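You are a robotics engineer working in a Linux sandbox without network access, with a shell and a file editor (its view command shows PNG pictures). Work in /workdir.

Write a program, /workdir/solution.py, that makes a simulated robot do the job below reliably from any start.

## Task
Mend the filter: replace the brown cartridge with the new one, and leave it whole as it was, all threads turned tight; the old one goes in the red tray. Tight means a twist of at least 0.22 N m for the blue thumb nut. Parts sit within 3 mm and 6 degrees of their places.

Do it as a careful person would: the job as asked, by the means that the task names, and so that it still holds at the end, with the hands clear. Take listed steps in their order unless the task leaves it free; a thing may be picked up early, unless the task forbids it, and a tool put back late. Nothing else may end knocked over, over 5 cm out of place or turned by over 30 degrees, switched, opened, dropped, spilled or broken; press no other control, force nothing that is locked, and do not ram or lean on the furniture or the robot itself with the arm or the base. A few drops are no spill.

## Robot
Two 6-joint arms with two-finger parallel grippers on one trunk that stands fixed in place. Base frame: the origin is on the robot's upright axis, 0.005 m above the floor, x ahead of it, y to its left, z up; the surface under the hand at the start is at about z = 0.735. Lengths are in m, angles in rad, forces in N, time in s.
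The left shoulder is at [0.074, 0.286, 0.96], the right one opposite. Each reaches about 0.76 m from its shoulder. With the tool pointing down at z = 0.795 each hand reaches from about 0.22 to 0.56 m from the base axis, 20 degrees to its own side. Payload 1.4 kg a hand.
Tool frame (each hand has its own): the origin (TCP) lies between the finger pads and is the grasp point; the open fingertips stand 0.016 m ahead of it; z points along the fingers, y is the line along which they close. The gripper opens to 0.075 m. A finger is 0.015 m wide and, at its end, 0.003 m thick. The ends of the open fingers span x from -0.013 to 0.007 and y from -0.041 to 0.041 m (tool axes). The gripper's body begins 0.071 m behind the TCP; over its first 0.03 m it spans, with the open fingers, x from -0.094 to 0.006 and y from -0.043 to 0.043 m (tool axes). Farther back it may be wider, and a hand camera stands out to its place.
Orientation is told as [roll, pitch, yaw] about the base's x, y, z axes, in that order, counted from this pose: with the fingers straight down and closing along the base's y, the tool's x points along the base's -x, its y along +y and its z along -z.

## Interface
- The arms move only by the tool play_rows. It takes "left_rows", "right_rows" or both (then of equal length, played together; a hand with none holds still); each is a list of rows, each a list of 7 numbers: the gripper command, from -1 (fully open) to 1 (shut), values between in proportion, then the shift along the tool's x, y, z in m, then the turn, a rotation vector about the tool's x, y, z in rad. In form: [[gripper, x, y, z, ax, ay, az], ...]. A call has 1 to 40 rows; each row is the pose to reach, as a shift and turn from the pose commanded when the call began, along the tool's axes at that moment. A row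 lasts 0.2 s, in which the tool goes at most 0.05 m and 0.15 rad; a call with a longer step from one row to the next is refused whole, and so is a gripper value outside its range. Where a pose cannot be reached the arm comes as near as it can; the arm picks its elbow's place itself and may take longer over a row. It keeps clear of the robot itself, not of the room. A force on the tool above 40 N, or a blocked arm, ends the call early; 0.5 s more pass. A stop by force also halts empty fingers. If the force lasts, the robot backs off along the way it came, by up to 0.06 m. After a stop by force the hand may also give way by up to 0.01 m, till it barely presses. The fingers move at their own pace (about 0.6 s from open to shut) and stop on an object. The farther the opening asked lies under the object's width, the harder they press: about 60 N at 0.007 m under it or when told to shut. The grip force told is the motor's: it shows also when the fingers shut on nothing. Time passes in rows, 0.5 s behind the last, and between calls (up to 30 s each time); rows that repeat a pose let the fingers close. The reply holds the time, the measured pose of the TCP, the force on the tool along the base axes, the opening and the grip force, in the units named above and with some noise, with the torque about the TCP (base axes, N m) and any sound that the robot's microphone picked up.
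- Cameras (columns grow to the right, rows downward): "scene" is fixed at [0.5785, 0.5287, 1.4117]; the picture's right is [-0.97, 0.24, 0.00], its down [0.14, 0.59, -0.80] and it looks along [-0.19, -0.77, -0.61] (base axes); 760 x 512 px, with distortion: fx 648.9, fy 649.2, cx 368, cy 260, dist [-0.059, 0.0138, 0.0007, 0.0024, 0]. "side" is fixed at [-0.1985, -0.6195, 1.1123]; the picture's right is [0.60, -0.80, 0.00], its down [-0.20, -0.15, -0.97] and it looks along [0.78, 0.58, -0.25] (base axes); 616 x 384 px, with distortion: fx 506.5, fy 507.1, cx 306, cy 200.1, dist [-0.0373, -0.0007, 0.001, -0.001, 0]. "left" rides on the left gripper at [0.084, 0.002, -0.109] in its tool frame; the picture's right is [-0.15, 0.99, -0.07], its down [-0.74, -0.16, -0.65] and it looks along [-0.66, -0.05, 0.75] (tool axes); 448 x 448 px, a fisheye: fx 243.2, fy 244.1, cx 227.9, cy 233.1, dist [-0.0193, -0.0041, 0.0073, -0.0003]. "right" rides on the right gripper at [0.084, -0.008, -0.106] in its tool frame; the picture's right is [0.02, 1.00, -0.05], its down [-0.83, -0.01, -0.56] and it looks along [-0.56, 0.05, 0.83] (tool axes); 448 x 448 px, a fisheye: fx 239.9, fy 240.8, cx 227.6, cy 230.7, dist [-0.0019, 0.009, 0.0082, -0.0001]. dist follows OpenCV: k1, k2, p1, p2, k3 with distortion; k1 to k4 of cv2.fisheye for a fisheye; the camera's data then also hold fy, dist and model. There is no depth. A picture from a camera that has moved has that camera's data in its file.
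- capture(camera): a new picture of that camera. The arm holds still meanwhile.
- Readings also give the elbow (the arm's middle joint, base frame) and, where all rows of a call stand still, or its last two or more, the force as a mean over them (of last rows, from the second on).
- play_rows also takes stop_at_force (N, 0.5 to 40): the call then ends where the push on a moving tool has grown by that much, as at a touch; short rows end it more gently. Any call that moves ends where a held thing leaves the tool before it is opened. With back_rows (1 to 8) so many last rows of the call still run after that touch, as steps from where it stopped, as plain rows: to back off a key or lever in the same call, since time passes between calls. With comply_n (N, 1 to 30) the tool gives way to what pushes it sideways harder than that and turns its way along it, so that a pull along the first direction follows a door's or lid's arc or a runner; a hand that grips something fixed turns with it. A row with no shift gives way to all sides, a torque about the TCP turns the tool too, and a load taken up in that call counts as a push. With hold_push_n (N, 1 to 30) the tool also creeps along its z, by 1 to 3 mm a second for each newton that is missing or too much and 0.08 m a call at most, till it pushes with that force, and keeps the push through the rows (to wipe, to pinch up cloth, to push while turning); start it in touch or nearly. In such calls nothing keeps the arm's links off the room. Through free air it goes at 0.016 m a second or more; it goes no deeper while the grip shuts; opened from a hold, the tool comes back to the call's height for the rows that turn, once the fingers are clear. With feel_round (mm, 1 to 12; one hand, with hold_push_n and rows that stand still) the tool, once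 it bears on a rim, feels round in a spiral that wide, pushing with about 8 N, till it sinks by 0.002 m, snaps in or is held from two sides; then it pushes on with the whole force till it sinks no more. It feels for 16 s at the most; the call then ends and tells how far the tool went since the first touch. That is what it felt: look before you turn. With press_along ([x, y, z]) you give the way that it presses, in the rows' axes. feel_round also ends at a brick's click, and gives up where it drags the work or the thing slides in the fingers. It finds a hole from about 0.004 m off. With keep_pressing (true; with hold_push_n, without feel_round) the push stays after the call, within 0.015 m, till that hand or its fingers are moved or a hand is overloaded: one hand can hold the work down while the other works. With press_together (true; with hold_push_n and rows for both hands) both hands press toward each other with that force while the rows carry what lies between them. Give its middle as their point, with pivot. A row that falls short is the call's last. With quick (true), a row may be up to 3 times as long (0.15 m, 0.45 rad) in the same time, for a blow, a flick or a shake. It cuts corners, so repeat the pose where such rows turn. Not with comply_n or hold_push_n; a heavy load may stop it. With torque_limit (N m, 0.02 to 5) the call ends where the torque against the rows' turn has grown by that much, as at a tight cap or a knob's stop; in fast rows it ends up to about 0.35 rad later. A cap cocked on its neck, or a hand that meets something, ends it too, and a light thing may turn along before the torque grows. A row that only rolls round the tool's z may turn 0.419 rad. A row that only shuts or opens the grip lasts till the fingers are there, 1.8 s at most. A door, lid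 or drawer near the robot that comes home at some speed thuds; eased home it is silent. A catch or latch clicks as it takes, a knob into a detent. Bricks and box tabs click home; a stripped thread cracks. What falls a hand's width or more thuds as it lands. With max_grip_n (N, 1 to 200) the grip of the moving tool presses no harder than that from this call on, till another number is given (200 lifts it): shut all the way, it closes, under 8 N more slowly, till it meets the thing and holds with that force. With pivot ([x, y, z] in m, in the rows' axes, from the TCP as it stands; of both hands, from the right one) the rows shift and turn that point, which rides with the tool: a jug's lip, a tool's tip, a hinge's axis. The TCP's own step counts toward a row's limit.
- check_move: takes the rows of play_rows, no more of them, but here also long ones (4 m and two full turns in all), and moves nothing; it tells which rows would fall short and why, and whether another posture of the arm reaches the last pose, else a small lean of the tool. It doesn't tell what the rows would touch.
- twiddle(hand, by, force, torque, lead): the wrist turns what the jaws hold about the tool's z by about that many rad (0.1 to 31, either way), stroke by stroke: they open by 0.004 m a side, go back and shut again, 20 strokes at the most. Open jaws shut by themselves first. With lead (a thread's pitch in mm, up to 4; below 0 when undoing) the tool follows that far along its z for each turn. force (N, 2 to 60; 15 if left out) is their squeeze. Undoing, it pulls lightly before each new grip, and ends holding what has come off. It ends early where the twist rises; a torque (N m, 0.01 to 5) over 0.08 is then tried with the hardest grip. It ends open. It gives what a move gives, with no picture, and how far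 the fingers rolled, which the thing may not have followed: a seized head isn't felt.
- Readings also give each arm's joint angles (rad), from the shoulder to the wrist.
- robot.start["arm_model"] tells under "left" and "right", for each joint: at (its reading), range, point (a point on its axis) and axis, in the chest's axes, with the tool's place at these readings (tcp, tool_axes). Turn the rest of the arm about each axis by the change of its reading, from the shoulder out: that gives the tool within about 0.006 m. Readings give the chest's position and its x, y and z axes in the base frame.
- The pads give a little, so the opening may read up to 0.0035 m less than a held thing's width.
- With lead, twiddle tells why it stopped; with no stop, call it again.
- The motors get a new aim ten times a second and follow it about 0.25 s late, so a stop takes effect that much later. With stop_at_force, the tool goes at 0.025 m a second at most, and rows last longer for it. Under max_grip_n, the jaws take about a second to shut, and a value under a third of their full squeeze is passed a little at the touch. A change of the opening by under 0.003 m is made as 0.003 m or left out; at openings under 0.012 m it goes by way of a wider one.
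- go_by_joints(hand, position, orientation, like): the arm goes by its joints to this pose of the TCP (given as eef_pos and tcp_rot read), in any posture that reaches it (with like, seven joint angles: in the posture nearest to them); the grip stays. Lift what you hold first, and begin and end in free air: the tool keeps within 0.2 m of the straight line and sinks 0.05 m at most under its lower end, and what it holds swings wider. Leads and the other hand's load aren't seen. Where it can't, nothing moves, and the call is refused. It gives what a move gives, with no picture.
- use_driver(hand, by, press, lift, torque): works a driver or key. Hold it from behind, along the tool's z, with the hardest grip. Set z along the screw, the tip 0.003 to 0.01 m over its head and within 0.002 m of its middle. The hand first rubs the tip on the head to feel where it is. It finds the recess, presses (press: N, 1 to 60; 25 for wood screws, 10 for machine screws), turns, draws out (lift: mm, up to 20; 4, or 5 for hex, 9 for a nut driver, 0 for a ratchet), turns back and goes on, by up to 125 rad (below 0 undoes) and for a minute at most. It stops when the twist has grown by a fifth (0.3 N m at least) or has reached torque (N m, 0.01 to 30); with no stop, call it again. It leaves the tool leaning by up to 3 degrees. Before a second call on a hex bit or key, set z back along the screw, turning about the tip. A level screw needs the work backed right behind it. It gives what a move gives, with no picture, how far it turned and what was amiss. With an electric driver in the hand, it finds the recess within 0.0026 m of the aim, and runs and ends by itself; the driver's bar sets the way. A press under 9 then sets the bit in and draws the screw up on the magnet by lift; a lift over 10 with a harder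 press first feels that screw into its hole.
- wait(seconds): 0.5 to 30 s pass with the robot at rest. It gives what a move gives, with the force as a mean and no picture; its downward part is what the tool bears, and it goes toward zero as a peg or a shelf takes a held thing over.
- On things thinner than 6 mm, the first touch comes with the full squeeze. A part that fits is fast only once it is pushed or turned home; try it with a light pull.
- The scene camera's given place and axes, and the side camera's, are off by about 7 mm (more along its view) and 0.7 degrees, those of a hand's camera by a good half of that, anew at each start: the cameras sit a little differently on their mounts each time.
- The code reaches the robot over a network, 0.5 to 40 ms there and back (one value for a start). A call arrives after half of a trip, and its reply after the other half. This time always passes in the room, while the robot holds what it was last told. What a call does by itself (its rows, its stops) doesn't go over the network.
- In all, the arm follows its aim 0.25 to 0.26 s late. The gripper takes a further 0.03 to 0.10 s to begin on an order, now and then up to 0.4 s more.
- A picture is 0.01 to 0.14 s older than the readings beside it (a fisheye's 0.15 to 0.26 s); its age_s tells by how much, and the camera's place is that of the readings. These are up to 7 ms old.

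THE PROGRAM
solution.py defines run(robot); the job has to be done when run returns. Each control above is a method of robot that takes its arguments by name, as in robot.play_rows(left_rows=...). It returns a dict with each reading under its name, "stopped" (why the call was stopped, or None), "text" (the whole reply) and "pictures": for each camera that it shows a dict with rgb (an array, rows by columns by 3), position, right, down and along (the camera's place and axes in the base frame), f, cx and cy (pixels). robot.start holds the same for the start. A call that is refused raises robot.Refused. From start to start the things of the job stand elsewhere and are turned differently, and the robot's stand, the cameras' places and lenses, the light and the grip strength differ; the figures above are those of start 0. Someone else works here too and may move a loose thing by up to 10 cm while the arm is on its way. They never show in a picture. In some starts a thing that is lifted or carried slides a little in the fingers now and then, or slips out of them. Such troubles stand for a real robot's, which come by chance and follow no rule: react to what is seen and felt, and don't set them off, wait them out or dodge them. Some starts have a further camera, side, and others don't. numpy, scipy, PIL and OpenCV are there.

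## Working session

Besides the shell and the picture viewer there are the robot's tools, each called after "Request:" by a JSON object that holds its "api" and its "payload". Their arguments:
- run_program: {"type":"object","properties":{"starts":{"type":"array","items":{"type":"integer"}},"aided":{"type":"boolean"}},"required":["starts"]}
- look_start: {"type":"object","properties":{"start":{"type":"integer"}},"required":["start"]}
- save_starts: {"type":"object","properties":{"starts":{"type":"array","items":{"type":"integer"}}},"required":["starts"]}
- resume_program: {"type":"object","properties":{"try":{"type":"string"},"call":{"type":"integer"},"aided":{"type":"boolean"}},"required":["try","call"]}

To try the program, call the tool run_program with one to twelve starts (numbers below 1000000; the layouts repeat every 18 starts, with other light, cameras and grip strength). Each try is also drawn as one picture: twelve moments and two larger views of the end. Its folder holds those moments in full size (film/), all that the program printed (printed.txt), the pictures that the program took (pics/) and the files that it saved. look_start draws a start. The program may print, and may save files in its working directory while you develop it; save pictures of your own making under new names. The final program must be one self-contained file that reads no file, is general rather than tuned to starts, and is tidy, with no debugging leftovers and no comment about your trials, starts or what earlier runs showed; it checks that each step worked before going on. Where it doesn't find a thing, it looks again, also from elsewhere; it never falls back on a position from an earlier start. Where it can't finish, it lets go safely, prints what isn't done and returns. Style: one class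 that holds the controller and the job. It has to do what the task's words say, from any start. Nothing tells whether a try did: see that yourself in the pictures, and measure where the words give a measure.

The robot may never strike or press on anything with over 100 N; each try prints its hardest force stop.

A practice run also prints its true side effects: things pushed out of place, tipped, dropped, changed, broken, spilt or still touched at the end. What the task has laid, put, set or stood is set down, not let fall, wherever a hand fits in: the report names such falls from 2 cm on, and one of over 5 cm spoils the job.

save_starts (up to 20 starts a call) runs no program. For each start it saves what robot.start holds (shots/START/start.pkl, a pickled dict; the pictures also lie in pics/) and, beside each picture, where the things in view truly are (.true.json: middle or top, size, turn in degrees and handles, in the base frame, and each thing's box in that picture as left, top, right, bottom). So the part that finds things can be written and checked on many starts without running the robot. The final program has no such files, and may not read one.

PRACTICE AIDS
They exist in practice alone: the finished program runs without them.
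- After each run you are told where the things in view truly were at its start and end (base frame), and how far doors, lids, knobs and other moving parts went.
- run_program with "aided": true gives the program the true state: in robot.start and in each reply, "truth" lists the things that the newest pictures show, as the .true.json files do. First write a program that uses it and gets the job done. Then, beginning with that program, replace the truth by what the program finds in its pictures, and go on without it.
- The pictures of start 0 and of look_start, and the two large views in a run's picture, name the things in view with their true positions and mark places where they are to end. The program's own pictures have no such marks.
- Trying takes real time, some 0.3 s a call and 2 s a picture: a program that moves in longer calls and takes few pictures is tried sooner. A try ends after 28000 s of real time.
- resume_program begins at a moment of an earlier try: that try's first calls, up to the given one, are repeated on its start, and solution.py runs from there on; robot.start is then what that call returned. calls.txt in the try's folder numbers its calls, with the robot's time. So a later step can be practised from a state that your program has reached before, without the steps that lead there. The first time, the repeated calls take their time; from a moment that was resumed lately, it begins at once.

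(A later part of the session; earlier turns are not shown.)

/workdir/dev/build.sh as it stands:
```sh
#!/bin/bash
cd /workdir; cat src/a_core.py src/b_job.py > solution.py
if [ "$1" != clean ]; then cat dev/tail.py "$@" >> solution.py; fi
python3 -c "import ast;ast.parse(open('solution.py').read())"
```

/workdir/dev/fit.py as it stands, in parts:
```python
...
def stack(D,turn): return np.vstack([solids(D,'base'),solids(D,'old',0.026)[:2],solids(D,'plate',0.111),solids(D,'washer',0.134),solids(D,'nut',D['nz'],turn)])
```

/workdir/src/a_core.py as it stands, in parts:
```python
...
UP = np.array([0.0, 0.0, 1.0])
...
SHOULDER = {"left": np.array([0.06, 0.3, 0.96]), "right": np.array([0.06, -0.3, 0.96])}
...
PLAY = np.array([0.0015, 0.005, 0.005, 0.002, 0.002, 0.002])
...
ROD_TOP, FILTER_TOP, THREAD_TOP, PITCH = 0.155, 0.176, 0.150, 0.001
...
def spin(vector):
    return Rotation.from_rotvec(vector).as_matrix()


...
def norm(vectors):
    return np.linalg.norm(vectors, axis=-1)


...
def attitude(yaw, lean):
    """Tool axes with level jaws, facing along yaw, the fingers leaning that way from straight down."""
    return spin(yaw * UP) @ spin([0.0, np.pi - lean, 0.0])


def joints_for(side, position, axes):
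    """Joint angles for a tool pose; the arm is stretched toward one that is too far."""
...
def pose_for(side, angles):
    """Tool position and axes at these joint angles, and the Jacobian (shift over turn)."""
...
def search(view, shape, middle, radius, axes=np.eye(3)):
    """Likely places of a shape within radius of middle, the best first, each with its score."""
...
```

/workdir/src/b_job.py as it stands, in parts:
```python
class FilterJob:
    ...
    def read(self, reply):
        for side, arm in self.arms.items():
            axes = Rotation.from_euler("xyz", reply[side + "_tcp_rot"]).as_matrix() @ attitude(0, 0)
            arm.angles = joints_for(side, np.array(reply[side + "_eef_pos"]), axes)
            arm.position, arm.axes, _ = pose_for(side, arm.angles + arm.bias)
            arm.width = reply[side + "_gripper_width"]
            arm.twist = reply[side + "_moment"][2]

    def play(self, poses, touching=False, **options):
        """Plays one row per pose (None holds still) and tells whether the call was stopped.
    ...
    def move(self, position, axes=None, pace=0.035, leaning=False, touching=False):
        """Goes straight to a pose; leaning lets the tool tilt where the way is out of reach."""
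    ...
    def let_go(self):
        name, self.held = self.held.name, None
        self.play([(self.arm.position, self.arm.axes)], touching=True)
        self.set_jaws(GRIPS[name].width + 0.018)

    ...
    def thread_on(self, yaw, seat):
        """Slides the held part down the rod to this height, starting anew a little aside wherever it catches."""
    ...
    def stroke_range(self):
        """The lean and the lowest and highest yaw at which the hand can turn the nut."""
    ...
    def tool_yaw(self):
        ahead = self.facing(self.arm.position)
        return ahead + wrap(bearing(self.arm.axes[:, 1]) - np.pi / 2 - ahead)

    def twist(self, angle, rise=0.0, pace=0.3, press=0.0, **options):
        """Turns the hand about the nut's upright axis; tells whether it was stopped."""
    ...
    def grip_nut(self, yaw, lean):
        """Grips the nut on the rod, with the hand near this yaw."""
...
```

```bash
cd /workdir; sed -n '1,/TQ/p' runs/011_start2/dbg.txt | cut -c1-170 | grep -v "^[0-9]* [0-9]*   *\.play 1[0-9]"; for s in 3 9 14; do grep -E "SURVEY|bias|END|Trace" runs/011_start$s/dbg.txt; done; paste <(grep TQ runs/011_start2/dbg.txt | cut -d' ' -f4-) <(grep TQ runs/011_start3/dbg.txt | cut -d' ' -f5-) <(grep TQ runs/011_start9/dbg.txt | cut -d' ' -f5-) <(grep TQ runs/011_start14/dbg.txt | cut -d' ' -f5-) | sed -E 's/\.000//g; s/([0-9]\.[0-9]{2})0/\1/g' | awk 'NR<10 || NR%2==0'
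```

```text
0 0 > survey
0 0  > find_filter
1 2   .play 5 [349.3 267.9 1048.8] miss [-0.7 -2.1 -1.2] [0.0 0.6 -0.0] w 75.000 F [-0.2, 0.2, -1.5] Mz 0.030
2 2   spot filter p=[443.4 342.4 724.2] q=0.915 s=0.603 tilt[-0.8 2.8] <filter [0.452, 0.362] z[0.73, 0.885] y-47.0 t0>
4 5   spot filter None <filter [0.452, 0.362] z[0.73, 0.885] y-47.0 t0>
4 5   > stand_by
5 6    .play 1 [349.3 -269.2 1048.5] miss [0.0 0.0 0.0] [0.0 0.0 0.0] w 75.000 F [-0.1, -0.6, -0.8] Mz -0.020
6 10  > calibrate filter
7 11   .play 2 [329.8 329.5 1027.9] miss [1.4 -0.1 3.7] [0.1 -0.8 0.4] w 75.000 F [1.9, 0.1, 2.2] Mz 0.060
8 11   spot filter p=[438.7 355.9 721.6] q=0.912 s=0.652 tilt[-0.5 2.7] <filter [0.452, 0.362] z[0.73, 0.885] y-47.0 t0>
9 13   .play 9 [369.2 273.7 982.0] miss [1.7 1.6 0.2] [-0.1 -0.6 -0.6] w 75.000 F [-0.5, 0.2, -0.4] Mz -0.040
10 13   spot filter p=[437.8 373.8 724.7] q=0.932 s=0.857 tilt[-0.5 -0.1] <filter [0.452, 0.362] z[0.73, 0.885] y-47.0 t0>
11 15   .play 6 [404.4 350.1 962.7] miss [-2.2 0.2 -0.0] [0.4 -0.3 0.4] w 75.000 F [-2.9, -1.5, -1.4] Mz 0.020
12 15   spot filter p=[433.0 370.5 725.0] q=0.835 s=0.753 tilt[0.2 0.7] <filter [0.452, 0.362] z[0.73, 0.885] y-47.0 t0>
14 18   spot filter p=[432.5 368.9 722.6] q=0.867 s=0.765 tilt[0.5 0.0] <filter [0.452, 0.362] z[0.73, 0.885] y-47.0 t0>
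15 21   .play 6 [333.8 445.1 985.7] miss [-0.0 1.5 1.4] [-0.1 -0.1 -0.1] w 75.000 F [1.4, 0.8, 1.3] Mz 0.010
16 21   spot filter p=[438.3 365.2 727.2] q=0.941 s=0.872 tilt[-0.7 0.1] <filter [0.452, 0.362] z[0.73, 0.885] y-47.0 t0>
17 23   .play 9 [323.5 350.1 961.2] miss [-1.8 -0.3 0.1] [-0.5 0.1 -0.3] w 75.000 F [-0.7, 1.1, -0.5] Mz 0.000
18 23   spot filter p=[443.3 371.7 724.1] q=0.954 s=0.848 tilt[0.0 -0.5] <filter [0.452, 0.362] z[0.73, 0.885] y-47.0 t0>
18 23  bias [0.0 0.6 0.2 -0.8 2.4 -1.3] cam [77.2 3.7 -101.8]
20 26  spot new cartridge p=[423.0 596.6 723.0] q=1.000 s=1.000 tilt[-0.0 -0.2] <new cartridge [0.424, 0.575] z[0.73, 0.815] y-60.0 t0>
22 29  spot new cartridge p=[433.9 585.0 722.2] q=1.000 s=1.000 tilt[-0.4 0.1] <new cartridge [0.424, 0.575] z[0.73, 0.815] y-60.0 t0>
23 32  .play 6 [360.9 167.4 1020.0] miss [-1.6 -0.7 -0.6] [0.1 0.1 -0.5] w 75.000 F [-2.1, 1.3, -1.5] Mz -0.020
24 32  spot new cartridge None <new cartridge [0.424, 0.575] z[0.73, 0.815] y-60.0 t0>
24 32 SURVEY left spout 4.000 filter [439.0 372.4 720.7] <filter [0.452, 0.362] z[0.73, 0.885] y-47.0 t0> new cartridge [423.0 596.6 723.0] <new cartridge [0.424, 0.575] 
24 32 > stroke_range
24 32 < stroke_range (0.000 -1.644 2.021)
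24 32 > grip_nut 0.189 0.000
25 35  > close_on nut 0.189 0.000 (0.022 0.008 0.000)
26 35   spot filter p=[435.4 373.6 719.1] q=0.925 s=0.775 tilt[0.3 -0.0] <filter [0.452, 0.362] z[0.73, 0.885] y-47.0 t0>
26 35   sight nut p=[436.2 373.6 862.2] q=0.770 r=-0.001 tilt[0.1 -0.0] <nut [0.435, 0.362] z[0.874, 0.9] y-47.0 t0>
27 36   .play 3 [436.7 373.2 910.3] miss [2.4 0.1 3.1] [-0.0 -0.3 0.2] w 48.000 F [-0.1, -0.2, 0.5] Mz -0.030
28 36   spot filter p=[437.4 371.9 718.6] q=0.838 s=0.734 tilt[-0.1 0.1] <filter [0.452, 0.362] z[0.73, 0.885] y-47.0 t0>
28 36   sight nut p=[437.3 372.2 861.7] q=0.788 r=-0.001 tilt[-0.0 0.1] <nut [0.435, 0.362] z[0.874, 0.9] y-47.0 t0>
29 37   .play 2 [434.9 371.5 891.3] miss [-0.4 -0.2 -1.4] [-0.1 0.3 -0.0] w 48.000 F [-1.1, 0.0, 1.8] Mz 0.010
30 37   spot filter p=[436.6 370.4 720.1] q=0.845 s=0.724 tilt[-0.0 0.0] <filter [0.452, 0.362] z[0.73, 0.885] y-47.0 t0>
30 37   sight nut p=[436.7 370.5 863.3] q=0.797 r=-0.001 tilt[0.0 -0.0] <nut [0.435, 0.362] z[0.874, 0.9] y-47.0 t0>
31 38   .play 1 [433.4 370.7 882.9] miss [-1.3 0.7 -3.4] [-0.1 0.3 0.3] w 48.000 F [3.6, 1.0, 0.8] Mz 0.010
32 38   spot filter p=[435.6 369.9 718.6] q=0.846 s=0.718 tilt[0.0 0.1] <filter [0.452, 0.362] z[0.73, 0.885] y-47.0 t0>
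32 38   sight nut p=[435.6 370.1 861.8] q=0.795 r=-0.001 tilt[0.0 -0.1] <nut [0.435, 0.362] z[0.874, 0.9] y-47.0 t0>
33 39   .play 1 [433.0 370.3 882.7] miss [-0.7 0.7 -2.1] [-0.1 0.4 0.2] w 48.000 F [0.9, 0.9, 0.9] Mz 0.000
34 39   spot filter p=[436.2 369.6 721.5] q=0.842 s=0.715 tilt[0.0 0.1] <filter [0.452, 0.362] z[0.73, 0.885] y-47.0 t0>
34 39   sight nut p=[436.1 369.7 864.9] q=0.806 r=-0.001 tilt[-0.0 0.0] <nut [0.435, 0.362] z[0.874, 0.9] y-47.0 t0>
35 40   .play 1 [431.9 368.1 884.2] miss [-2.3 -1.2 -3.6] [-0.1 0.7 0.0] w 48.000 F [-0.6, 0.0, -1.7] Mz 0.030
36 40   spot filter p=[435.6 369.4 722.2] q=0.834 s=0.700 tilt[0.1 0.0] <filter [0.452, 0.362] z[0.73, 0.885] y-47.0 t0>
36 40   sight nut p=[435.6 369.4 865.7] q=0.795 r=-0.001 tilt[-0.0 -0.1] <nut [0.435, 0.362] z[0.874, 0.9] y-47.0 t0>
37 41   .play 1 [433.0 368.9 885.9] miss [-0.7 -0.1 -2.7] [-0.1 0.4 -0.1] w 48.000 F [-3.1, -0.4, -0.2] Mz 0.010
37 41   > set_jaws 0.000 40
38 43    .play 2 [434.5 369.5 887.7] w 29.500 F [1.6, 0.5, 0.0] Mz -0.010
38 43  < close_on True
39 43 .play 1 [434.8 369.5 887.7] miss [0.3 0.0 0.0] [0.1 -0.1 -1.5] w 29.500 F [2.1, 1.1, -0.1] Mz -0.130
40 43 TQ 1.719 0.172 -0.130 29.500 -47.000 -47.000
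18 22  bias [-0.3 0.4 0.6 -1.3 1.3 -1.8] cam [76.2 3.6 -106.7]
24 31 SURVEY left spout 276.000 filter [533.2 314.6 723.6] <filter [0.529, 0.294] z[0.733, 0.888] y-131.0 t0> new cartridge [514.7 428.5 723.3] <new cartridge [0.508, 0.426] z[0.733, 0.818] y-22.0 t0> tray [529.4 -114.9 723.6] <tray [0.525, -0.111] z[0.733, 0.761] y-104.0 t0>
157 86 END real 248.191
18 24  bias [0.2 0.3 0.7 2.3 1.1 0.5] cam [85.3 12.2 -108.6]
24 33 SURVEY left spout 288.000 filter [450.1 131.9 734.9] <filter [0.464, 0.116] z[0.742, 0.897] y-117.0 t0> new cartridge [580.0 215.2 732.3] <new cartridge [0.589, 0.207] z[0.742, 0.827] y155.0 t0> tray [552.2 -251.7 734.9] <tray [0.554, -0.248] z[0.742, 0.77] y-110.0 t0>
161 95 END real 269.734
18 25  bias [0.2 0.6 0.7 -2.3 -1.4 1.2] cam [83.4 -12.1 -109.8]
24 33 SURVEY left spout 298.000 filter [477.6 -58.7 719.9] <filter [0.476, -0.073] z[0.732, 0.887] y-108.0 t0> new cartridge [659.4 -127.5 717.1] <new cartridge [0.644, -0.12] z[0.732, 0.817] y65.0 t0> tray [342.1 -513.3 719.9] <tray [0.333, -0.501] z[0.732, 0.76] y-142.0 t0>
159 88 END real 243.424
1.719 0.172 -0.13 29.50 -47 -47	0.688 -0.12 29.40 -131 -131	0.449 -0.22 29.50 -117 -117	0.534 -0.28 29.60 -107 -108
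3.438 1.433 -0.22 29.50 -46 -47	1.913 -0.20 29.40 -129 -131	1.774 -0.13 29.50 -115 -117	1.87 -0.17 29.60 -106 -108
5.157 3.154 -0.20 29.50 -44 -47	3.806 -0.18 29.40 -127 -131	3.202 -0.19 29.50 -114 -117	3.759 -0.19 29.60 -104 -108
6.875 4.873 -0.17 29.50 -42 -47	5.391 -0.16 29.40 -126 -131	4.978 -0.23 29.50 -112 -116	5.381 -0.19 29.60 -103 -108
8.594 6.65 -0.18 29.50 -41 -47	7.074 -0.19 29.40 -124 -131	7.089 -0.21 29.50 -110 -116	7.176 -0.14 29.60 -101 -108
10.313 8.542 -0.15 29.50 -39 -47	9.185 -0.17 29.40 -122 -131	8.471 -0.16 29.50 -109 -116	8.894 -0.19 29.60 -99 -108
12.032 10.377 -0.10 29.50 -37 -47	10.925 -0.19 29.40 -120 -131	10.477 -0.12 29.40 -107 -116	10.918 -0.10 29.60 -97 -108
13.751 12.267 -0.09 29.50 -35 -47	12.874 -0.08 29.40 -119 -131	12.19 -0.10 29.40 -105 -116	12.818 -0.11 29.60 -95 -108
19.481 18.345 -0.06 29.50 -29 -47	18.432 -0.11 29.40 -113 -131	18.149 -0.16 29.40 -99 -116	18.626 -0.12 29.60 -89 -108
25.21 24.076 -0.04 29.50 -23 -47	24.524 -0.05 29.40 -107 -131	24.163 -0.02 29.40 -93 -116	24.531 -0.08 29.60 -83 -108
36.669 35.65 -0.01 29.50 -12 -47	35.934 -0.05 29.40 -96 -131	35.86 -0.04 29.80 -78 -116	36.15 -0.02 29.60 -72 -108
48.128 47.052 -0.06 29.50 0 -47	47.536 -0.07 29.40 -84 -131	47.38 -0.09 29.80 -67 -116	47.848 -0.08 29.60 -60 -108
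59.588 58.966 -0.07 29.50 12 -47	59.406 -0.04 29.40 -72 -131	59.03 -0.06 29.50 -56 -116	58.883 -0.07 29.60 -49 -108
48.128 48.483 0.06 29.50 1 -47	48.413 0.07 29.40 -83 -131	48.369 0.05 29.50 -66 -116	48.861 0.06 29.60 -59 -108
36.669 37.199 0.12 29.50 -10 -47	37.25 0.04 29.40 -94 -131	36.90 0.07 29.50 -78 -116	37.564 0.01 29.60 -70 -108
25.21 25.564 0.08 29.50 -22 -47	25.82 0.06 29.40 -105 -131	25.776 0.06 29.50 -89 -116	25.715 0.05 29.60 -82 -108
20.626 21.496 0.06 29.50 -27 -47	21.286 0.11 29.40 -110 -131	21.367 0.01 29.50 -94 -116	21.145 0.08 29.60 -87 -108
16.043 16.971 0.17 29.50 -31 -47	16.99 0.04 29.40 -114 -131	16.788 0.11 29.50 -98 -116	16.971 0.11 29.60 -91 -108
11.459 12.67 0.07 29.50 -35 -47	12.557 0.13 29.40 -118 -131	12.605 0.14 29.50 -102 -116	12.769 0.10 29.60 -95 -108
6.875 8.141 0.14 29.50 -40 -47	8.393 0.16 29.40 -123 -131	8.08 0.12 29.50 -107 -116	8.234 0.17 29.60 -99 -108
2.292 3.956 0.21 29.50 -44 -47	3.936 0.22 29.40 -127 -131	3.839 0.26 29.50 -111 -116	4.13 0.20 29.60 -103 -108
-2.292 -0.574 0.28 29.50 -48 -47	-0.366 0.24 29.40 -131 -131	-0.232 0.18 29.50 -115 -116	-0.297 0.27 29.60 -108 -108
-6.875 -4.644 0.28 29.50 -52 -47	-4.576 0.27 29.40 -135 -131	-4.295 0.24 29.50 -119 -117	-4.618 0.31 29.60 -112 -108
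-11.459 -8.657 0.34 29.50 -56 -47	-8.881 0.34 29.40 -140 -131	-8.823 0.28 29.50 -124 -117	-8.546 0.38 29.60 -115 -108
-16.043 -13.244 0.39 29.50 -60 -47	-13.082 0.40 29.40 -144 -131	-12.828 0.44 29.50 -127 -117	-12.987 0.42 29.60 -119 -108
-20.626 -17.142 0.45 29.50 -64 -48	-17.217 0.48 29.40 -147 -132	-17.006 0.52 29.50 -131 -117	-17.19 0.47 29.60 -123 -108
-25.21 -21.271 0.61 29.50 -67 -48	-21.353 0.52 29.40 -151 -132	-21.126 0.52 29.80 -135 -117	-21.723 0.57 29.80 -127 -108
-29.794 -25.571 0.52 29.70 -71 -48	-25.341 0.64 29.70 -154 -132	-25.416 0.66 30 -138 -117	-25.837 0.56 29.80 -130 -109
-34.377 -30.039 0.59 29.90 -74 -49	-30.377 0.58 29.70 -159 -133	-29.992 0.69 30.20 -141 -117	-30.492 0.68 30 -133 -111
-38.961 -34.22 0.68 29.90 -77 -50	-34.745 0.58 29.70 -163 -136	-34.111 0.63 30.20 -144 -118	-34.393 0.61 30 -137 -111
-43.545 -39.266 0.51 30.10 -81 -53	-39.576 0.69 29.70 -167 -138	-39.256 0.58 30.50 -148 -120	-38.582 0.69 30.40 -140 -112
-48.128 -44.022 0.45 30.10 -86 -57	-43.878 0.66 30 -171 -141	-43.543 0.65 30.70 -152 -123	-44.161 0.56 30.40 -144 -115
-52.712 -49.521 0.36 30.10 -91 -61	-48.424 0.61 30 -175 -144	-47.944 0.68 30.70 -156 -126	-47.95 0.74 30.40 -148 -117
-57.296 -53.18 0.47 30.40 -94 -64	-53.29 0.59 30 -180 -148	-53.138 0.64 30.70 -161 -130	-52.477 0.69 30.60 -151 -119
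-61.879 -57.763 0.51 30.40 -98 -68	-57.55 0.60 30 176 -152	-57.202 0.65 30.80 -164 -133	-57.209 0.66 30.80 -155 -122
-66.463 -62.619 0.46 30.40 -103 -72	-62.36 0.59 30 172 -156	-62.108 0.57 30.90 -168 -136	-61.737 0.65 30.80 -160 -126
```

```bash
cd /workdir; sed -i 's/^PLAY = .*/PLAY = np.array([0.003, 0.008, 0.006, 0.003, 0.004, 0.003])/' src/a_core.py
cat > dev/x2.py <<'E'
def _main(job):
    arm=job.arm; P=np.array([0.46,0.2,0.99]); Q=attitude(-0.2,0.3); job.move(P,Q); job.move(P,Q); out=[]; P0=PLAY.copy()
    def go(p,var):
        s=arm.position
        if var[0]=='e':
            PLAY[:]=P0*var[1]; job.play([(s+f*(p-s),Q) for f in var[2]]+[None])
        else:
            PLAY[:]=0; q=joints_for('left',p,Q); sg=np.sign(q-arm.angles)
            job.play([(s+0.6*(p-s),Q)]+[pose_for('left',q+sg*P0*a)[:2] for a in var[1]])
        return arm.position-p
    for var in [('e',1,(.5,.8,.95,1)),('e',0.7,(.5,.8,.95,1)),('e',1,(.25,.5,.7,.82,.9,.95,.98,1)),('d',(2,-2,1.7,-1.4,1.1,-0.8,0,0)),('d',(1.5,1.5,-1.3,-1.3,1,1,-.7,-.7,0,0))]:
        rng=np.random.default_rng(0); r=[]
        for k in range(4):
            p=P+rng.normal(size=3)*0.005
            r.append([go(p+0.015*UP,var),go(p,var),go(p,var),go(p,var)]); p=p+rng.normal(size=3)*0.002; r[-1]+=[go(p,var),go(p,var)]
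        out.append((var,np.array(r)))
    _pk.dump(out,open('out.pkl','wb'))
E
dev/build.sh dev/x2.py
```

```text
(no output)
```

Request:
{"api": "run_program", "payload": {"starts": [2,3,9], "aided": true}}

```text
start 2: the program ran to its end; ended at 252 s after 122 calls; force stops 0; side effects: none; picture: runs/012_start2/film.png
truly, at the start (base frame, m): white filter base middle [0.452, 0.362, 0.808], turned -47.0 degrees; new cartridge middle [0.424, 0.575, 0.773], turned -60.0 degrees; orange pressure plate middle [0.435, 0.362, 0.849], turned -47.0 degrees; clear flask middle [0.435, 0.362, 0.81], turned -47.0 degrees; black sealing washer middle [0.435, 0.362, 0.869], turned -47.0 degrees; blue thumb nut middle [0.435, 0.362, 0.887], turned -47.0 degrees; brown cartridge middle [0.435, 0.362, 0.799], turned -47.0 degrees; scrap top [0.525, 0.159, 0.734], turned 41.0 degrees; binder clip middle [0.216, 0.202, 0.746], turned 158.0 degrees; red tray middle [0.525, 0.159, 0.744], turned 41.0 degrees
truly, at the end (base frame, m): white filter base middle [0.452, 0.362, 0.808], turned -47.0 degrees; new cartridge middle [0.424, 0.575, 0.773], turned -60.0 degrees; orange pressure plate middle [0.435, 0.362, 0.849], turned -47.0 degrees; clear flask middle [0.435, 0.362, 0.81], turned -47.0 degrees; black sealing washer middle [0.435, 0.362, 0.869], turned -47.0 degrees; blue thumb nut middle [0.435, 0.362, 0.887], turned -47.0 degrees; brown cartridge middle [0.435, 0.362, 0.799], turned -47.0 degrees; scrap top [0.525, 0.159, 0.734], turned 41.0 degrees; red tray middle [0.525, 0.159, 0.744], turned 41.0 degrees; binder clip middle [0.216, 0.202, 0.746], turned 158.0 degrees; leaflet middle [0.767, 0.448, 0.863], turned -80.0 degrees

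start 3: the program ran to its end; ended at 253 s after 122 calls; force stops 0; side effects: none; picture: runs/012_start3/film.png
truly, at the start (base frame, m): white filter base middle [0.529, 0.294, 0.811], turned -131.0 degrees; new cartridge middle [0.508, 0.426, 0.776], turned -22.0 degrees; orange pressure plate middle [0.526, 0.311, 0.852], turned -131.0 degrees; clear flask middle [0.526, 0.311, 0.813], turned -131.0 degrees; black sealing washer middle [0.526, 0.311, 0.872], turned -131.0 degrees; blue thumb nut middle [0.526, 0.311, 0.89], turned -131.0 degrees; brown cartridge middle [0.526, 0.311, 0.802], turned -131.0 degrees; scrap top [0.525, -0.111, 0.737], turned -104.0 degrees; red tray middle [0.525, -0.111, 0.747], turned -104.0 degrees; binder clip middle [0.181, 0.247, 0.742], turned -72.0 degrees
truly, at the end (base frame, m): white filter base middle [0.529, 0.294, 0.811], turned -131.0 degrees; new cartridge middle [0.508, 0.426, 0.776], turned -22.0 degrees; orange pressure plate middle [0.526, 0.311, 0.852], turned -131.0 degrees; clear flask middle [0.526, 0.311, 0.813], turned -131.0 degrees; black sealing washer middle [0.526, 0.311, 0.872], turned -131.0 degrees; blue thumb nut middle [0.526, 0.311, 0.89], turned -131.0 degrees; brown cartridge middle [0.526, 0.311, 0.802], turned -131.0 degrees; scrap top [0.525, -0.111, 0.737], turned -104.0 degrees; red tray middle [0.525, -0.111, 0.747], turned -104.0 degrees; binder clip middle [0.181, 0.247, 0.742], turned -72.0 degrees; leaflet middle [0.803, 0.341, 0.866], turned -98.0 degrees

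start 9: the program ran to its end; ended at 256 s after 122 calls; force stops 0; side effects: none; picture: runs/012_start9/film.png
truly, at the start (base frame, m): white filter base middle [0.464, 0.116, 0.819], turned -117.0 degrees; new cartridge middle [0.589, 0.207, 0.784], turned 155.0 degrees; orange pressure plate middle [0.458, 0.131, 0.861], turned -117.0 degrees; clear flask middle [0.458, 0.131, 0.822], turned -117.0 degrees; black sealing washer middle [0.458, 0.131, 0.881], turned -117.0 degrees; blue thumb nut middle [0.458, 0.131, 0.899], turned -117.0 degrees; brown cartridge middle [0.458, 0.131, 0.81], turned -117.0 degrees; scrap top [0.554, -0.248, 0.746], turned -110.0 degrees; binder clip middle [0.308, 0.078, 0.75], turned -43.0 degrees; red tray middle [0.554, -0.248, 0.756], turned -110.0 degrees
truly, at the end (base frame, m): white filter base middle [0.464, 0.116, 0.819], turned -117.0 degrees; new cartridge middle [0.589, 0.207, 0.784], turned 155.0 degrees; orange pressure plate middle [0.458, 0.131, 0.861], turned -117.0 degrees; clear flask middle [0.458, 0.131, 0.822], turned -117.0 degrees; black sealing washer middle [0.458, 0.131, 0.881], turned -117.0 degrees; blue thumb nut middle [0.458, 0.131, 0.899], turned -117.0 degrees; brown cartridge middle [0.458, 0.131, 0.81], turned -117.0 degrees; scrap top [0.554, -0.248, 0.746], turned -110.0 degrees; binder clip middle [0.308, 0.078, 0.75], turned -43.0 degrees; red tray middle [0.554, -0.248, 0.756], turned -110.0 degrees; leaflet middle [0.881, 0.14, 0.874], turned -112.0 degrees
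```

```bash
cd /workdir; python3 - <<'E'
import pickle,glob,numpy as np
np.set_printoptions(precision=1,suppress=True,linewidth=170)
D=[pickle.load(open(f,'rb')) for f in sorted(glob.glob('runs/012_*/out.pkl'))]
for i in range(5):
    r=np.vstack([d[i][1] for d in D])*1000; print(D[0][i][0]); print('  rms',*np.sqrt((r**2).mean(0))); print('  mean',*r.mean(0)[:2])
E
```

```text
('e', 1, (0.5, 0.8, 0.95, 1))
  rms [1.3 0.8 1.9] [1.6 0.6 2.2] [0.8 0.4 1. ] [0.9 0.6 1.5] [0.7 0.7 1.8] [0.9 0.6 1.9]
  mean [ 0.5 -0.4  0.7] [-0.7  0.2 -1.4]
('e', 0.7, (0.5, 0.8, 0.95, 1))
  rms [1.  1.1 2.6] [1.5 0.9 2.4] [0.5 0.7 2. ] [0.8 0.6 1.8] [0.8 0.4 2.2] [0.6 0.6 1.5]
  mean [ 0.  -0.6  0.9] [-0.7  0.5  0.4]
('e', 1, (0.25, 0.5, 0.7, 0.82, 0.9, 0.95, 0.98, 1))
  rms [0.8 0.9 1.2] [1.8 0.9 1.8] [0.8 0.5 1.8] [1.  0.5 2. ] [1.  0.6 3. ] [0.8 0.5 1.7]
  mean [ 0.3 -0.2  0.1] [-1.3  0.1 -1.1]
('d', (2, -2, 1.7, -1.4, 1.1, -0.8, 0, 0))
  rms [0.8 0.7 2.5] [0.7 0.5 2.3] [0.9 0.7 1.4] [0.7 0.6 1.4] [0.9 0.6 1.6] [0.8 0.4 1.6]
  mean [-0.  -0.1  1.1] [-0.2  0.2 -1.7]
('d', (1.5, 1.5, -1.3, -1.3, 1, 1, -0.7, -0.7, 0, 0))
  rms [0.7 0.8 1.5] [0.8 0.6 2.6] [0.9 0.4 1.5] [0.6 0.4 1.5] [0.7 0.5 1.4] [0.9 0.4 1.4]
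  mean [-0.2 -0.2  0.2] [ 0.3 -0.2 -1.9]
```

```bash
cd /workdir; cat > dev/ed.py <<'E'
import re
class Ed:
    def __init__(s,f): s.f='/workdir/src/'+f; s.s=open(s.f).read()
    def r(s,a,b):
        assert s.s.count(a)==1,(s.s.count(a),a); s.s=s.s.replace(a,b); s.save()
    def fn(s,name,new):
        m=re.search(r'^( *)def '+name+r'\(.*?(?=\n+\1(def |# )|\n\n\n|\n*\Z)',s.s,re.S|re.M); assert m,name
        s.s=s.s[:m.start()]+new.strip('\n')+s.s[m.end():]; s.save()
    def save(s): open(s.f,'w').write(s.s)
C=Ed('a_core.py'); J=Ed('b_job.py')
E
PYTHONPATH=dev python3 - <<'E'
from ed import *
C.r("[0.003, 0.008, 0.006, 0.003, 0.004, 0.003]","[0.003, 0.007, 0.005, 0.003, 0.004, 0.003]")
C.r("OPEN = 0.075\n","OPEN = 0.075\nTIGHT, FIRM = 0.22, 0.33\n")
J.r('''            poses += [(before + k / count * (at - before), spin(k / count * turn) @ turned) for k in range(1, count + 1)]
        for first in range(1, len(poses), 30):
            if self.play(poses[first:first + 30], touching):''','''            parts = np.r_[1:count, count - np.array([0.5, 0.15, 0.0] if share == 1 else [0.0])] / count
            poses += [(before + part * (at - before), spin(part * turn) @ turned) for part in parts]
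        for first in range(1, len(poses), 39):
            if self.play(poses[first:first + 39] + [None], touching):''')
J.r('''        for sunk in np.arange(0.003, depth + 0.008, 0.003):''','''        give = 0.012 * norm((position - SHOULDER[self.arm.side])[:2])
        for sunk in np.arange(0.003, depth + give + 0.004, 0.003):''')
J.r("+ sunk > 0.0045 and","+ sunk > give and")
J.r("return self.play(poses, touching=bool(self.held)","return self.play(poses + [None], touching=bool(self.held)")
J.fn('nut_is_free','''
    def nut_is_free(self):
        """Tries the held nut with a light pull."""
        position, axes = self.arm.position, self.arm.axes
        pull = 0.004 + 0.013 * norm((position - SHOULDER[self.arm.side])[:2])
        self.play([(position + share * pull * UP, axes) for share in (0.3, 0.7, 1.0)], touching=True)
        return self.arm.position[2] - position[2] > 0.004
''')
J.fn('screw_on','''
    def screw_on(self):
        lean, low, high = self.stroke_range()
        for _ in range(4):
            self.thread_on(high, THREAD_TOP)
            self.twist(low - self.tool_yaw(), pace=0.2, press=0.003, torque_limit=0.15)
            if not self.nut_is_free():
                break
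        else:
            raise RuntimeError("the nut does not take the thread")
        self.stack.append("nut")
        drags = [0.05]
        for _ in range(50):
            start = high - (high - self.tool_yaw()) % (np.pi / 3)
            self.let_go()
            self.grip_nut(start, lean)
            angle = low - self.tool_yaw()
            if not self.twist(angle, PITCH * angle / (2 * np.pi), pace=0.2, torque_limit=0.1):
                drags.append(self.arm.twist)
            elif self.tighten(low, np.median(drags)):
                self.let_go()
                return
        raise RuntimeError("the nut does not get tight")
''')
J.fn('tighten','''
    def tighten(self, low, drag):
        """Turns the nut on in small steps; tells whether it came to bear a firm twist beyond the wrist's drag."""
        twists = []
        while self.tool_yaw() > low and len(twists) < 40:
            self.twist(-0.04 - 0.06 * max(twists + [0.0]), pace=0.1)
            twists.append(self.arm.twist - drag)
            firm = len(twists) >= 3 and np.mean(twists[-3:]) > FIRM
            base_turns_along = len(twists) >= 7 and np.mean(twists[-7:-4]) > TIGHT + 0.03 < np.mean(twists[-4:])
            if firm or base_turns_along:
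                return True
        return False
''')
E
dev/build.sh
```

```text
(no output)
```

Request:
{"api": "run_program", "payload": {"starts": [0,1,2,5,8,14], "aided": true}}

```text
start 0: the program ran to its end; ended at 466 s after 410 calls; force stops 0; side effects: none; picture: runs/013_start0/film.png
truly, at the start (base frame, m): white filter base middle [0.466, -0.036, 0.813], turned -116.0 degrees; new cartridge middle [0.63, -0.037, 0.778], turned 57.0 degrees; orange pressure plate middle [0.459, -0.021, 0.854], turned -116.0 degrees; clear flask middle [0.459, -0.021, 0.815], turned -116.0 degrees; black sealing washer middle [0.459, -0.021, 0.874], turned -116.0 degrees; blue thumb nut middle [0.459, -0.021, 0.893], turned -18.0 degrees; brown cartridge middle [0.459, -0.021, 0.804], turned -116.0 degrees; scrap top [0.389, -0.24, 0.739], turned 79.0 degrees; binder clip middle [0.255, -0.085, 0.744], turned -87.0 degrees; red tray middle [0.389, -0.24, 0.749], turned 79.0 degrees
truly, at the end (base frame, m): white filter base middle [0.467, -0.037, 0.813], turned -114.0 degrees; new cartridge middle [0.63, -0.037, 0.778], turned 57.0 degrees; orange pressure plate middle [0.387, 0.114, 0.743], turned -83.0 degrees; clear flask middle [0.273, 0.067, 0.789], turned -129.0 degrees; black sealing washer middle [0.328, -0.086, 0.74], turned -110.0 degrees; blue thumb nut middle [0.315, -0.001, 0.748], turned -72.0 degrees; brown cartridge middle [0.401, -0.241, 0.782], turned 171.0 degrees; scrap top [0.389, -0.24, 0.739], turned 79.0 degrees; red tray middle [0.389, -0.24, 0.749], turned 79.0 degrees; binder clip middle [0.255, -0.085, 0.744], turned -87.0 degrees; leaflet middle [0.739, -0.349, 0.868], turned -120.0 degrees
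Stopped because RuntimeError('the new cartridge could not be gripped'). Not done: fit the new cartridge; fit the plate; fit the flask; fit the washer; fit the nut.

start 1: the program ran to its end; ended at 654 s after 663 calls; force stops 0; side effects: wr filter flask is still touched; picture: runs/013_start1/film.png
truly, at the start (base frame, m): white filter base middle [0.384, 0.216, 0.815], turned -77.0 degrees; new cartridge middle [0.407, 0.353, 0.78], turned -118.0 degrees; orange pressure plate middle [0.369, 0.224, 0.857], turned -77.0 degrees; clear flask middle [0.369, 0.224, 0.818], turned -77.0 degrees; black sealing washer middle [0.369, 0.224, 0.877], turned -77.0 degrees; blue thumb nut middle [0.369, 0.224, 0.895], turned 134.0 degrees; brown cartridge middle [0.369, 0.224, 0.806], turned -77.0 degrees; scrap top [0.502, -0.17, 0.742], turned -93.0 degrees; red tray middle [0.502, -0.17, 0.752], turned -93.0 degrees; binder clip middle [0.21, 0.104, 0.746], turned -48.0 degrees
truly, at the end (base frame, m): white filter base middle [0.383, 0.216, 0.815], turned -77.0 degrees; new cartridge middle [0.369, 0.223, 0.806], turned -142.0 degrees; orange pressure plate middle [0.368, 0.224, 0.857], turned -90.0 degrees; clear flask middle [0.359, 0.226, 0.873], turned -67.0 degrees; black sealing washer middle [0.324, 0.019, 0.743], turned -118.0 degrees; blue thumb nut middle [0.384, 0.078, 0.751], turned -156.0 degrees; brown cartridge middle [0.513, -0.187, 0.784], turned -111.0 degrees; scrap top [0.502, -0.17, 0.742], turned -93.0 degrees; binder clip middle [0.21, 0.104, 0.746], turned -48.0 degrees
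Stopped because RuntimeError('the flask does not go down the rod'). Not done: fit the flask; fit the washer; fit the nut.

start 2: the program ran to its end; ended at 514 s after 498 calls; force stops 0; side effects: wr filter new is still touched; picture: runs/013_start2/film.png
truly, at the start (base frame, m): white filter base middle [0.452, 0.362, 0.808], turned -47.0 degrees; new cartridge middle [0.424, 0.575, 0.773], turned -60.0 degrees; orange pressure plate middle [0.435, 0.362, 0.849], turned -47.0 degrees; clear flask middle [0.435, 0.362, 0.81], turned -47.0 degrees; black sealing washer middle [0.435, 0.362, 0.869], turned -47.0 degrees; blue thumb nut middle [0.435, 0.362, 0.887], turned -47.0 degrees; brown cartridge middle [0.435, 0.362, 0.799], turned -47.0 degrees; scrap top [0.525, 0.159, 0.734], turned 41.0 degrees; binder clip middle [0.216, 0.202, 0.746], turned 158.0 degrees; red tray middle [0.525, 0.159, 0.744], turned 41.0 degrees
truly, at the end (base frame, m): white filter base middle [0.452, 0.362, 0.808], turned -47.0 degrees; new cartridge middle [0.437, 0.362, 0.806], turned -91.0 degrees; orange pressure plate middle [0.496, 0.504, 0.738], turned -32.0 degrees; clear flask middle [0.362, 0.148, 0.784], turned -84.0 degrees; black sealing washer middle [0.374, 0.225, 0.735], turned -69.0 degrees; blue thumb nut middle [0.329, 0.471, 0.743], turned 34.0 degrees; brown cartridge middle [0.528, 0.158, 0.777], turned -123.0 degrees; scrap top [0.525, 0.159, 0.734], turned 41.0 degrees; red tray middle [0.525, 0.159, 0.744], turned 41.0 degrees; binder clip middle [0.216, 0.202, 0.746], turned 158.0 degrees; leaflet middle [0.767, 0.448, 0.863], turned -80.0 degrees
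Stopped because RuntimeError('the new cartridge does not go down the rod'). Not done: fit the new cartridge; fit the plate; fit the flask; fit the washer; fit the nut.

start 5: the program ran to its end; ended at 617 s after 631 calls; force stops 0; side effects: wr filter flask is still touched; picture: runs/013_start5/film.png
truly, at the start (base frame, m): white filter base middle [0.571, 0.256, 0.815], turned -57.0 degrees; new cartridge middle [0.526, 0.53, 0.78], turned 145.0 degrees; orange pressure plate middle [0.555, 0.258, 0.856], turned -57.0 degrees; clear flask middle [0.555, 0.258, 0.817], turned -57.0 degrees; black sealing washer middle [0.555, 0.258, 0.876], turned -57.0 degrees; blue thumb nut middle [0.555, 0.258, 0.896], turned -116.0 degrees; brown cartridge middle [0.555, 0.258, 0.806], turned -57.0 degrees; scrap top [0.518, 0.052, 0.741], turned 75.0 degrees; binder clip middle [0.262, 0.211, 0.746], turned -93.0 degrees; red tray middle [0.518, 0.052, 0.751], turned 75.0 degrees
truly, at the end (base frame, m): white filter base middle [0.57, 0.256, 0.815], turned -55.0 degrees; new cartridge middle [0.555, 0.258, 0.806], turned 109.0 degrees; orange pressure plate middle [0.553, 0.258, 0.857], turned -61.0 degrees; clear flask middle [0.536, 0.263, 0.883], turned -59.0 degrees; black sealing washer middle [0.422, 0.196, 0.742], turned -64.0 degrees; blue thumb nut middle [0.428, 0.336, 0.75], turned 6.0 degrees; brown cartridge middle [0.524, 0.045, 0.784], turned -79.0 degrees; scrap top [0.518, 0.052, 0.741], turned 75.0 degrees; red tray middle [0.518, 0.052, 0.751], turned 75.0 degrees; binder clip middle [0.262, 0.211, 0.746], turned -93.0 degrees; leaflet middle [0.868, 0.205, 0.87], turned -93.0 degrees
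Stopped because RuntimeError('the flask does not go down the rod'). Not done: fit the flask; fit the washer; fit the nut.

start 8: the program ran to its end; ended at 400 s after 325 calls; force stops 0; side effects: none; picture: runs/013_start8/film.png
truly, at the start (base frame, m): white filter base middle [0.436, 0.29, 0.823], turned -137.0 degrees; new cartridge middle [0.696, 0.281, 0.788], turned 141.0 degrees; orange pressure plate middle [0.435, 0.307, 0.864], turned -137.0 degrees; clear flask middle [0.435, 0.307, 0.825], turned -137.0 degrees; black sealing washer middle [0.435, 0.307, 0.884], turned -137.0 degrees; blue thumb nut middle [0.435, 0.307, 0.903], turned -115.0 degrees; brown cartridge middle [0.435, 0.307, 0.814], turned -137.0 degrees; scrap top [0.502, -0.007, 0.749], turned -137.0 degrees; binder clip middle [0.233, 0.182, 0.754], turned -108.0 degrees; red tray middle [0.502, -0.007, 0.759], turned -137.0 degrees
truly, at the end (base frame, m): white filter base middle [0.436, 0.29, 0.823], turned -137.0 degrees; new cartridge middle [0.696, 0.281, 0.788], turned 141.0 degrees; orange pressure plate middle [0.511, 0.44, 0.753], turned -112.0 degrees; clear flask middle [0.353, 0.432, 0.799], turned -153.0 degrees; black sealing washer middle [0.369, 0.14, 0.75], turned -171.0 degrees; blue thumb nut middle [0.434, 0.454, 0.758], turned 142.0 degrees; brown cartridge middle [0.507, -0.01, 0.792], turned -111.0 degrees; scrap top [0.502, -0.007, 0.749], turned -137.0 degrees; leaflet middle [0.825, 0.189, 0.878], turned -108.0 degrees; red tray middle [0.502, -0.007, 0.759], turned -137.0 degrees
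Stopped because RuntimeError('the new cartridge could not be gripped'). Not done: fit the new cartridge; fit the plate; fit the flask; fit the washer; fit the nut.

start 14: the program ran to its end; ended at 433 s after 378 calls; force stops 0; side effects: wr filter plate on the floor; picture: runs/013_start14/film.png
truly, at the start (base frame, m): white filter base middle [0.476, -0.073, 0.81], turned -108.0 degrees; new cartridge middle [0.644, -0.12, 0.775], turned 65.0 degrees; orange pressure plate middle [0.467, -0.059, 0.851], turned -108.0 degrees; clear flask middle [0.467, -0.059, 0.812], turned -108.0 degrees; black sealing washer middle [0.467, -0.059, 0.871], turned -108.0 degrees; blue thumb nut middle [0.467, -0.059, 0.889], turned -108.0 degrees; brown cartridge middle [0.467, -0.059, 0.801], turned -108.0 degrees; scrap top [0.333, -0.501, 0.736], turned -142.0 degrees; binder clip middle [0.304, -0.059, 0.741], turned -62.0 degrees; red tray middle [0.333, -0.501, 0.746], turned -142.0 degrees
truly, at the end (base frame, m): white filter base middle [0.476, -0.074, 0.81], turned -108.0 degrees; new cartridge middle [0.644, -0.12, 0.775], turned 65.0 degrees; orange pressure plate middle [0.223, 0.189, 0.0], turned -155.0 degrees; clear flask middle [0.47, -0.219, 0.786], turned -67.0 degrees; black sealing washer middle [0.342, 0.019, 0.737], turned -90.0 degrees; blue thumb nut middle [0.39, -0.188, 0.745], turned -162.0 degrees; brown cartridge middle [0.467, -0.059, 0.801], turned -108.0 degrees; scrap top [0.333, -0.501, 0.736], turned -142.0 degrees; binder clip middle [0.304, -0.059, 0.741], turned -62.0 degrees
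Stopped because RuntimeError('the plate is not to be seen'). Not done: take off the plate; put the old cartridge in the tray; fit the new cartridge; fit the plate; fit the flask; fit the washer; fit the nut.
```

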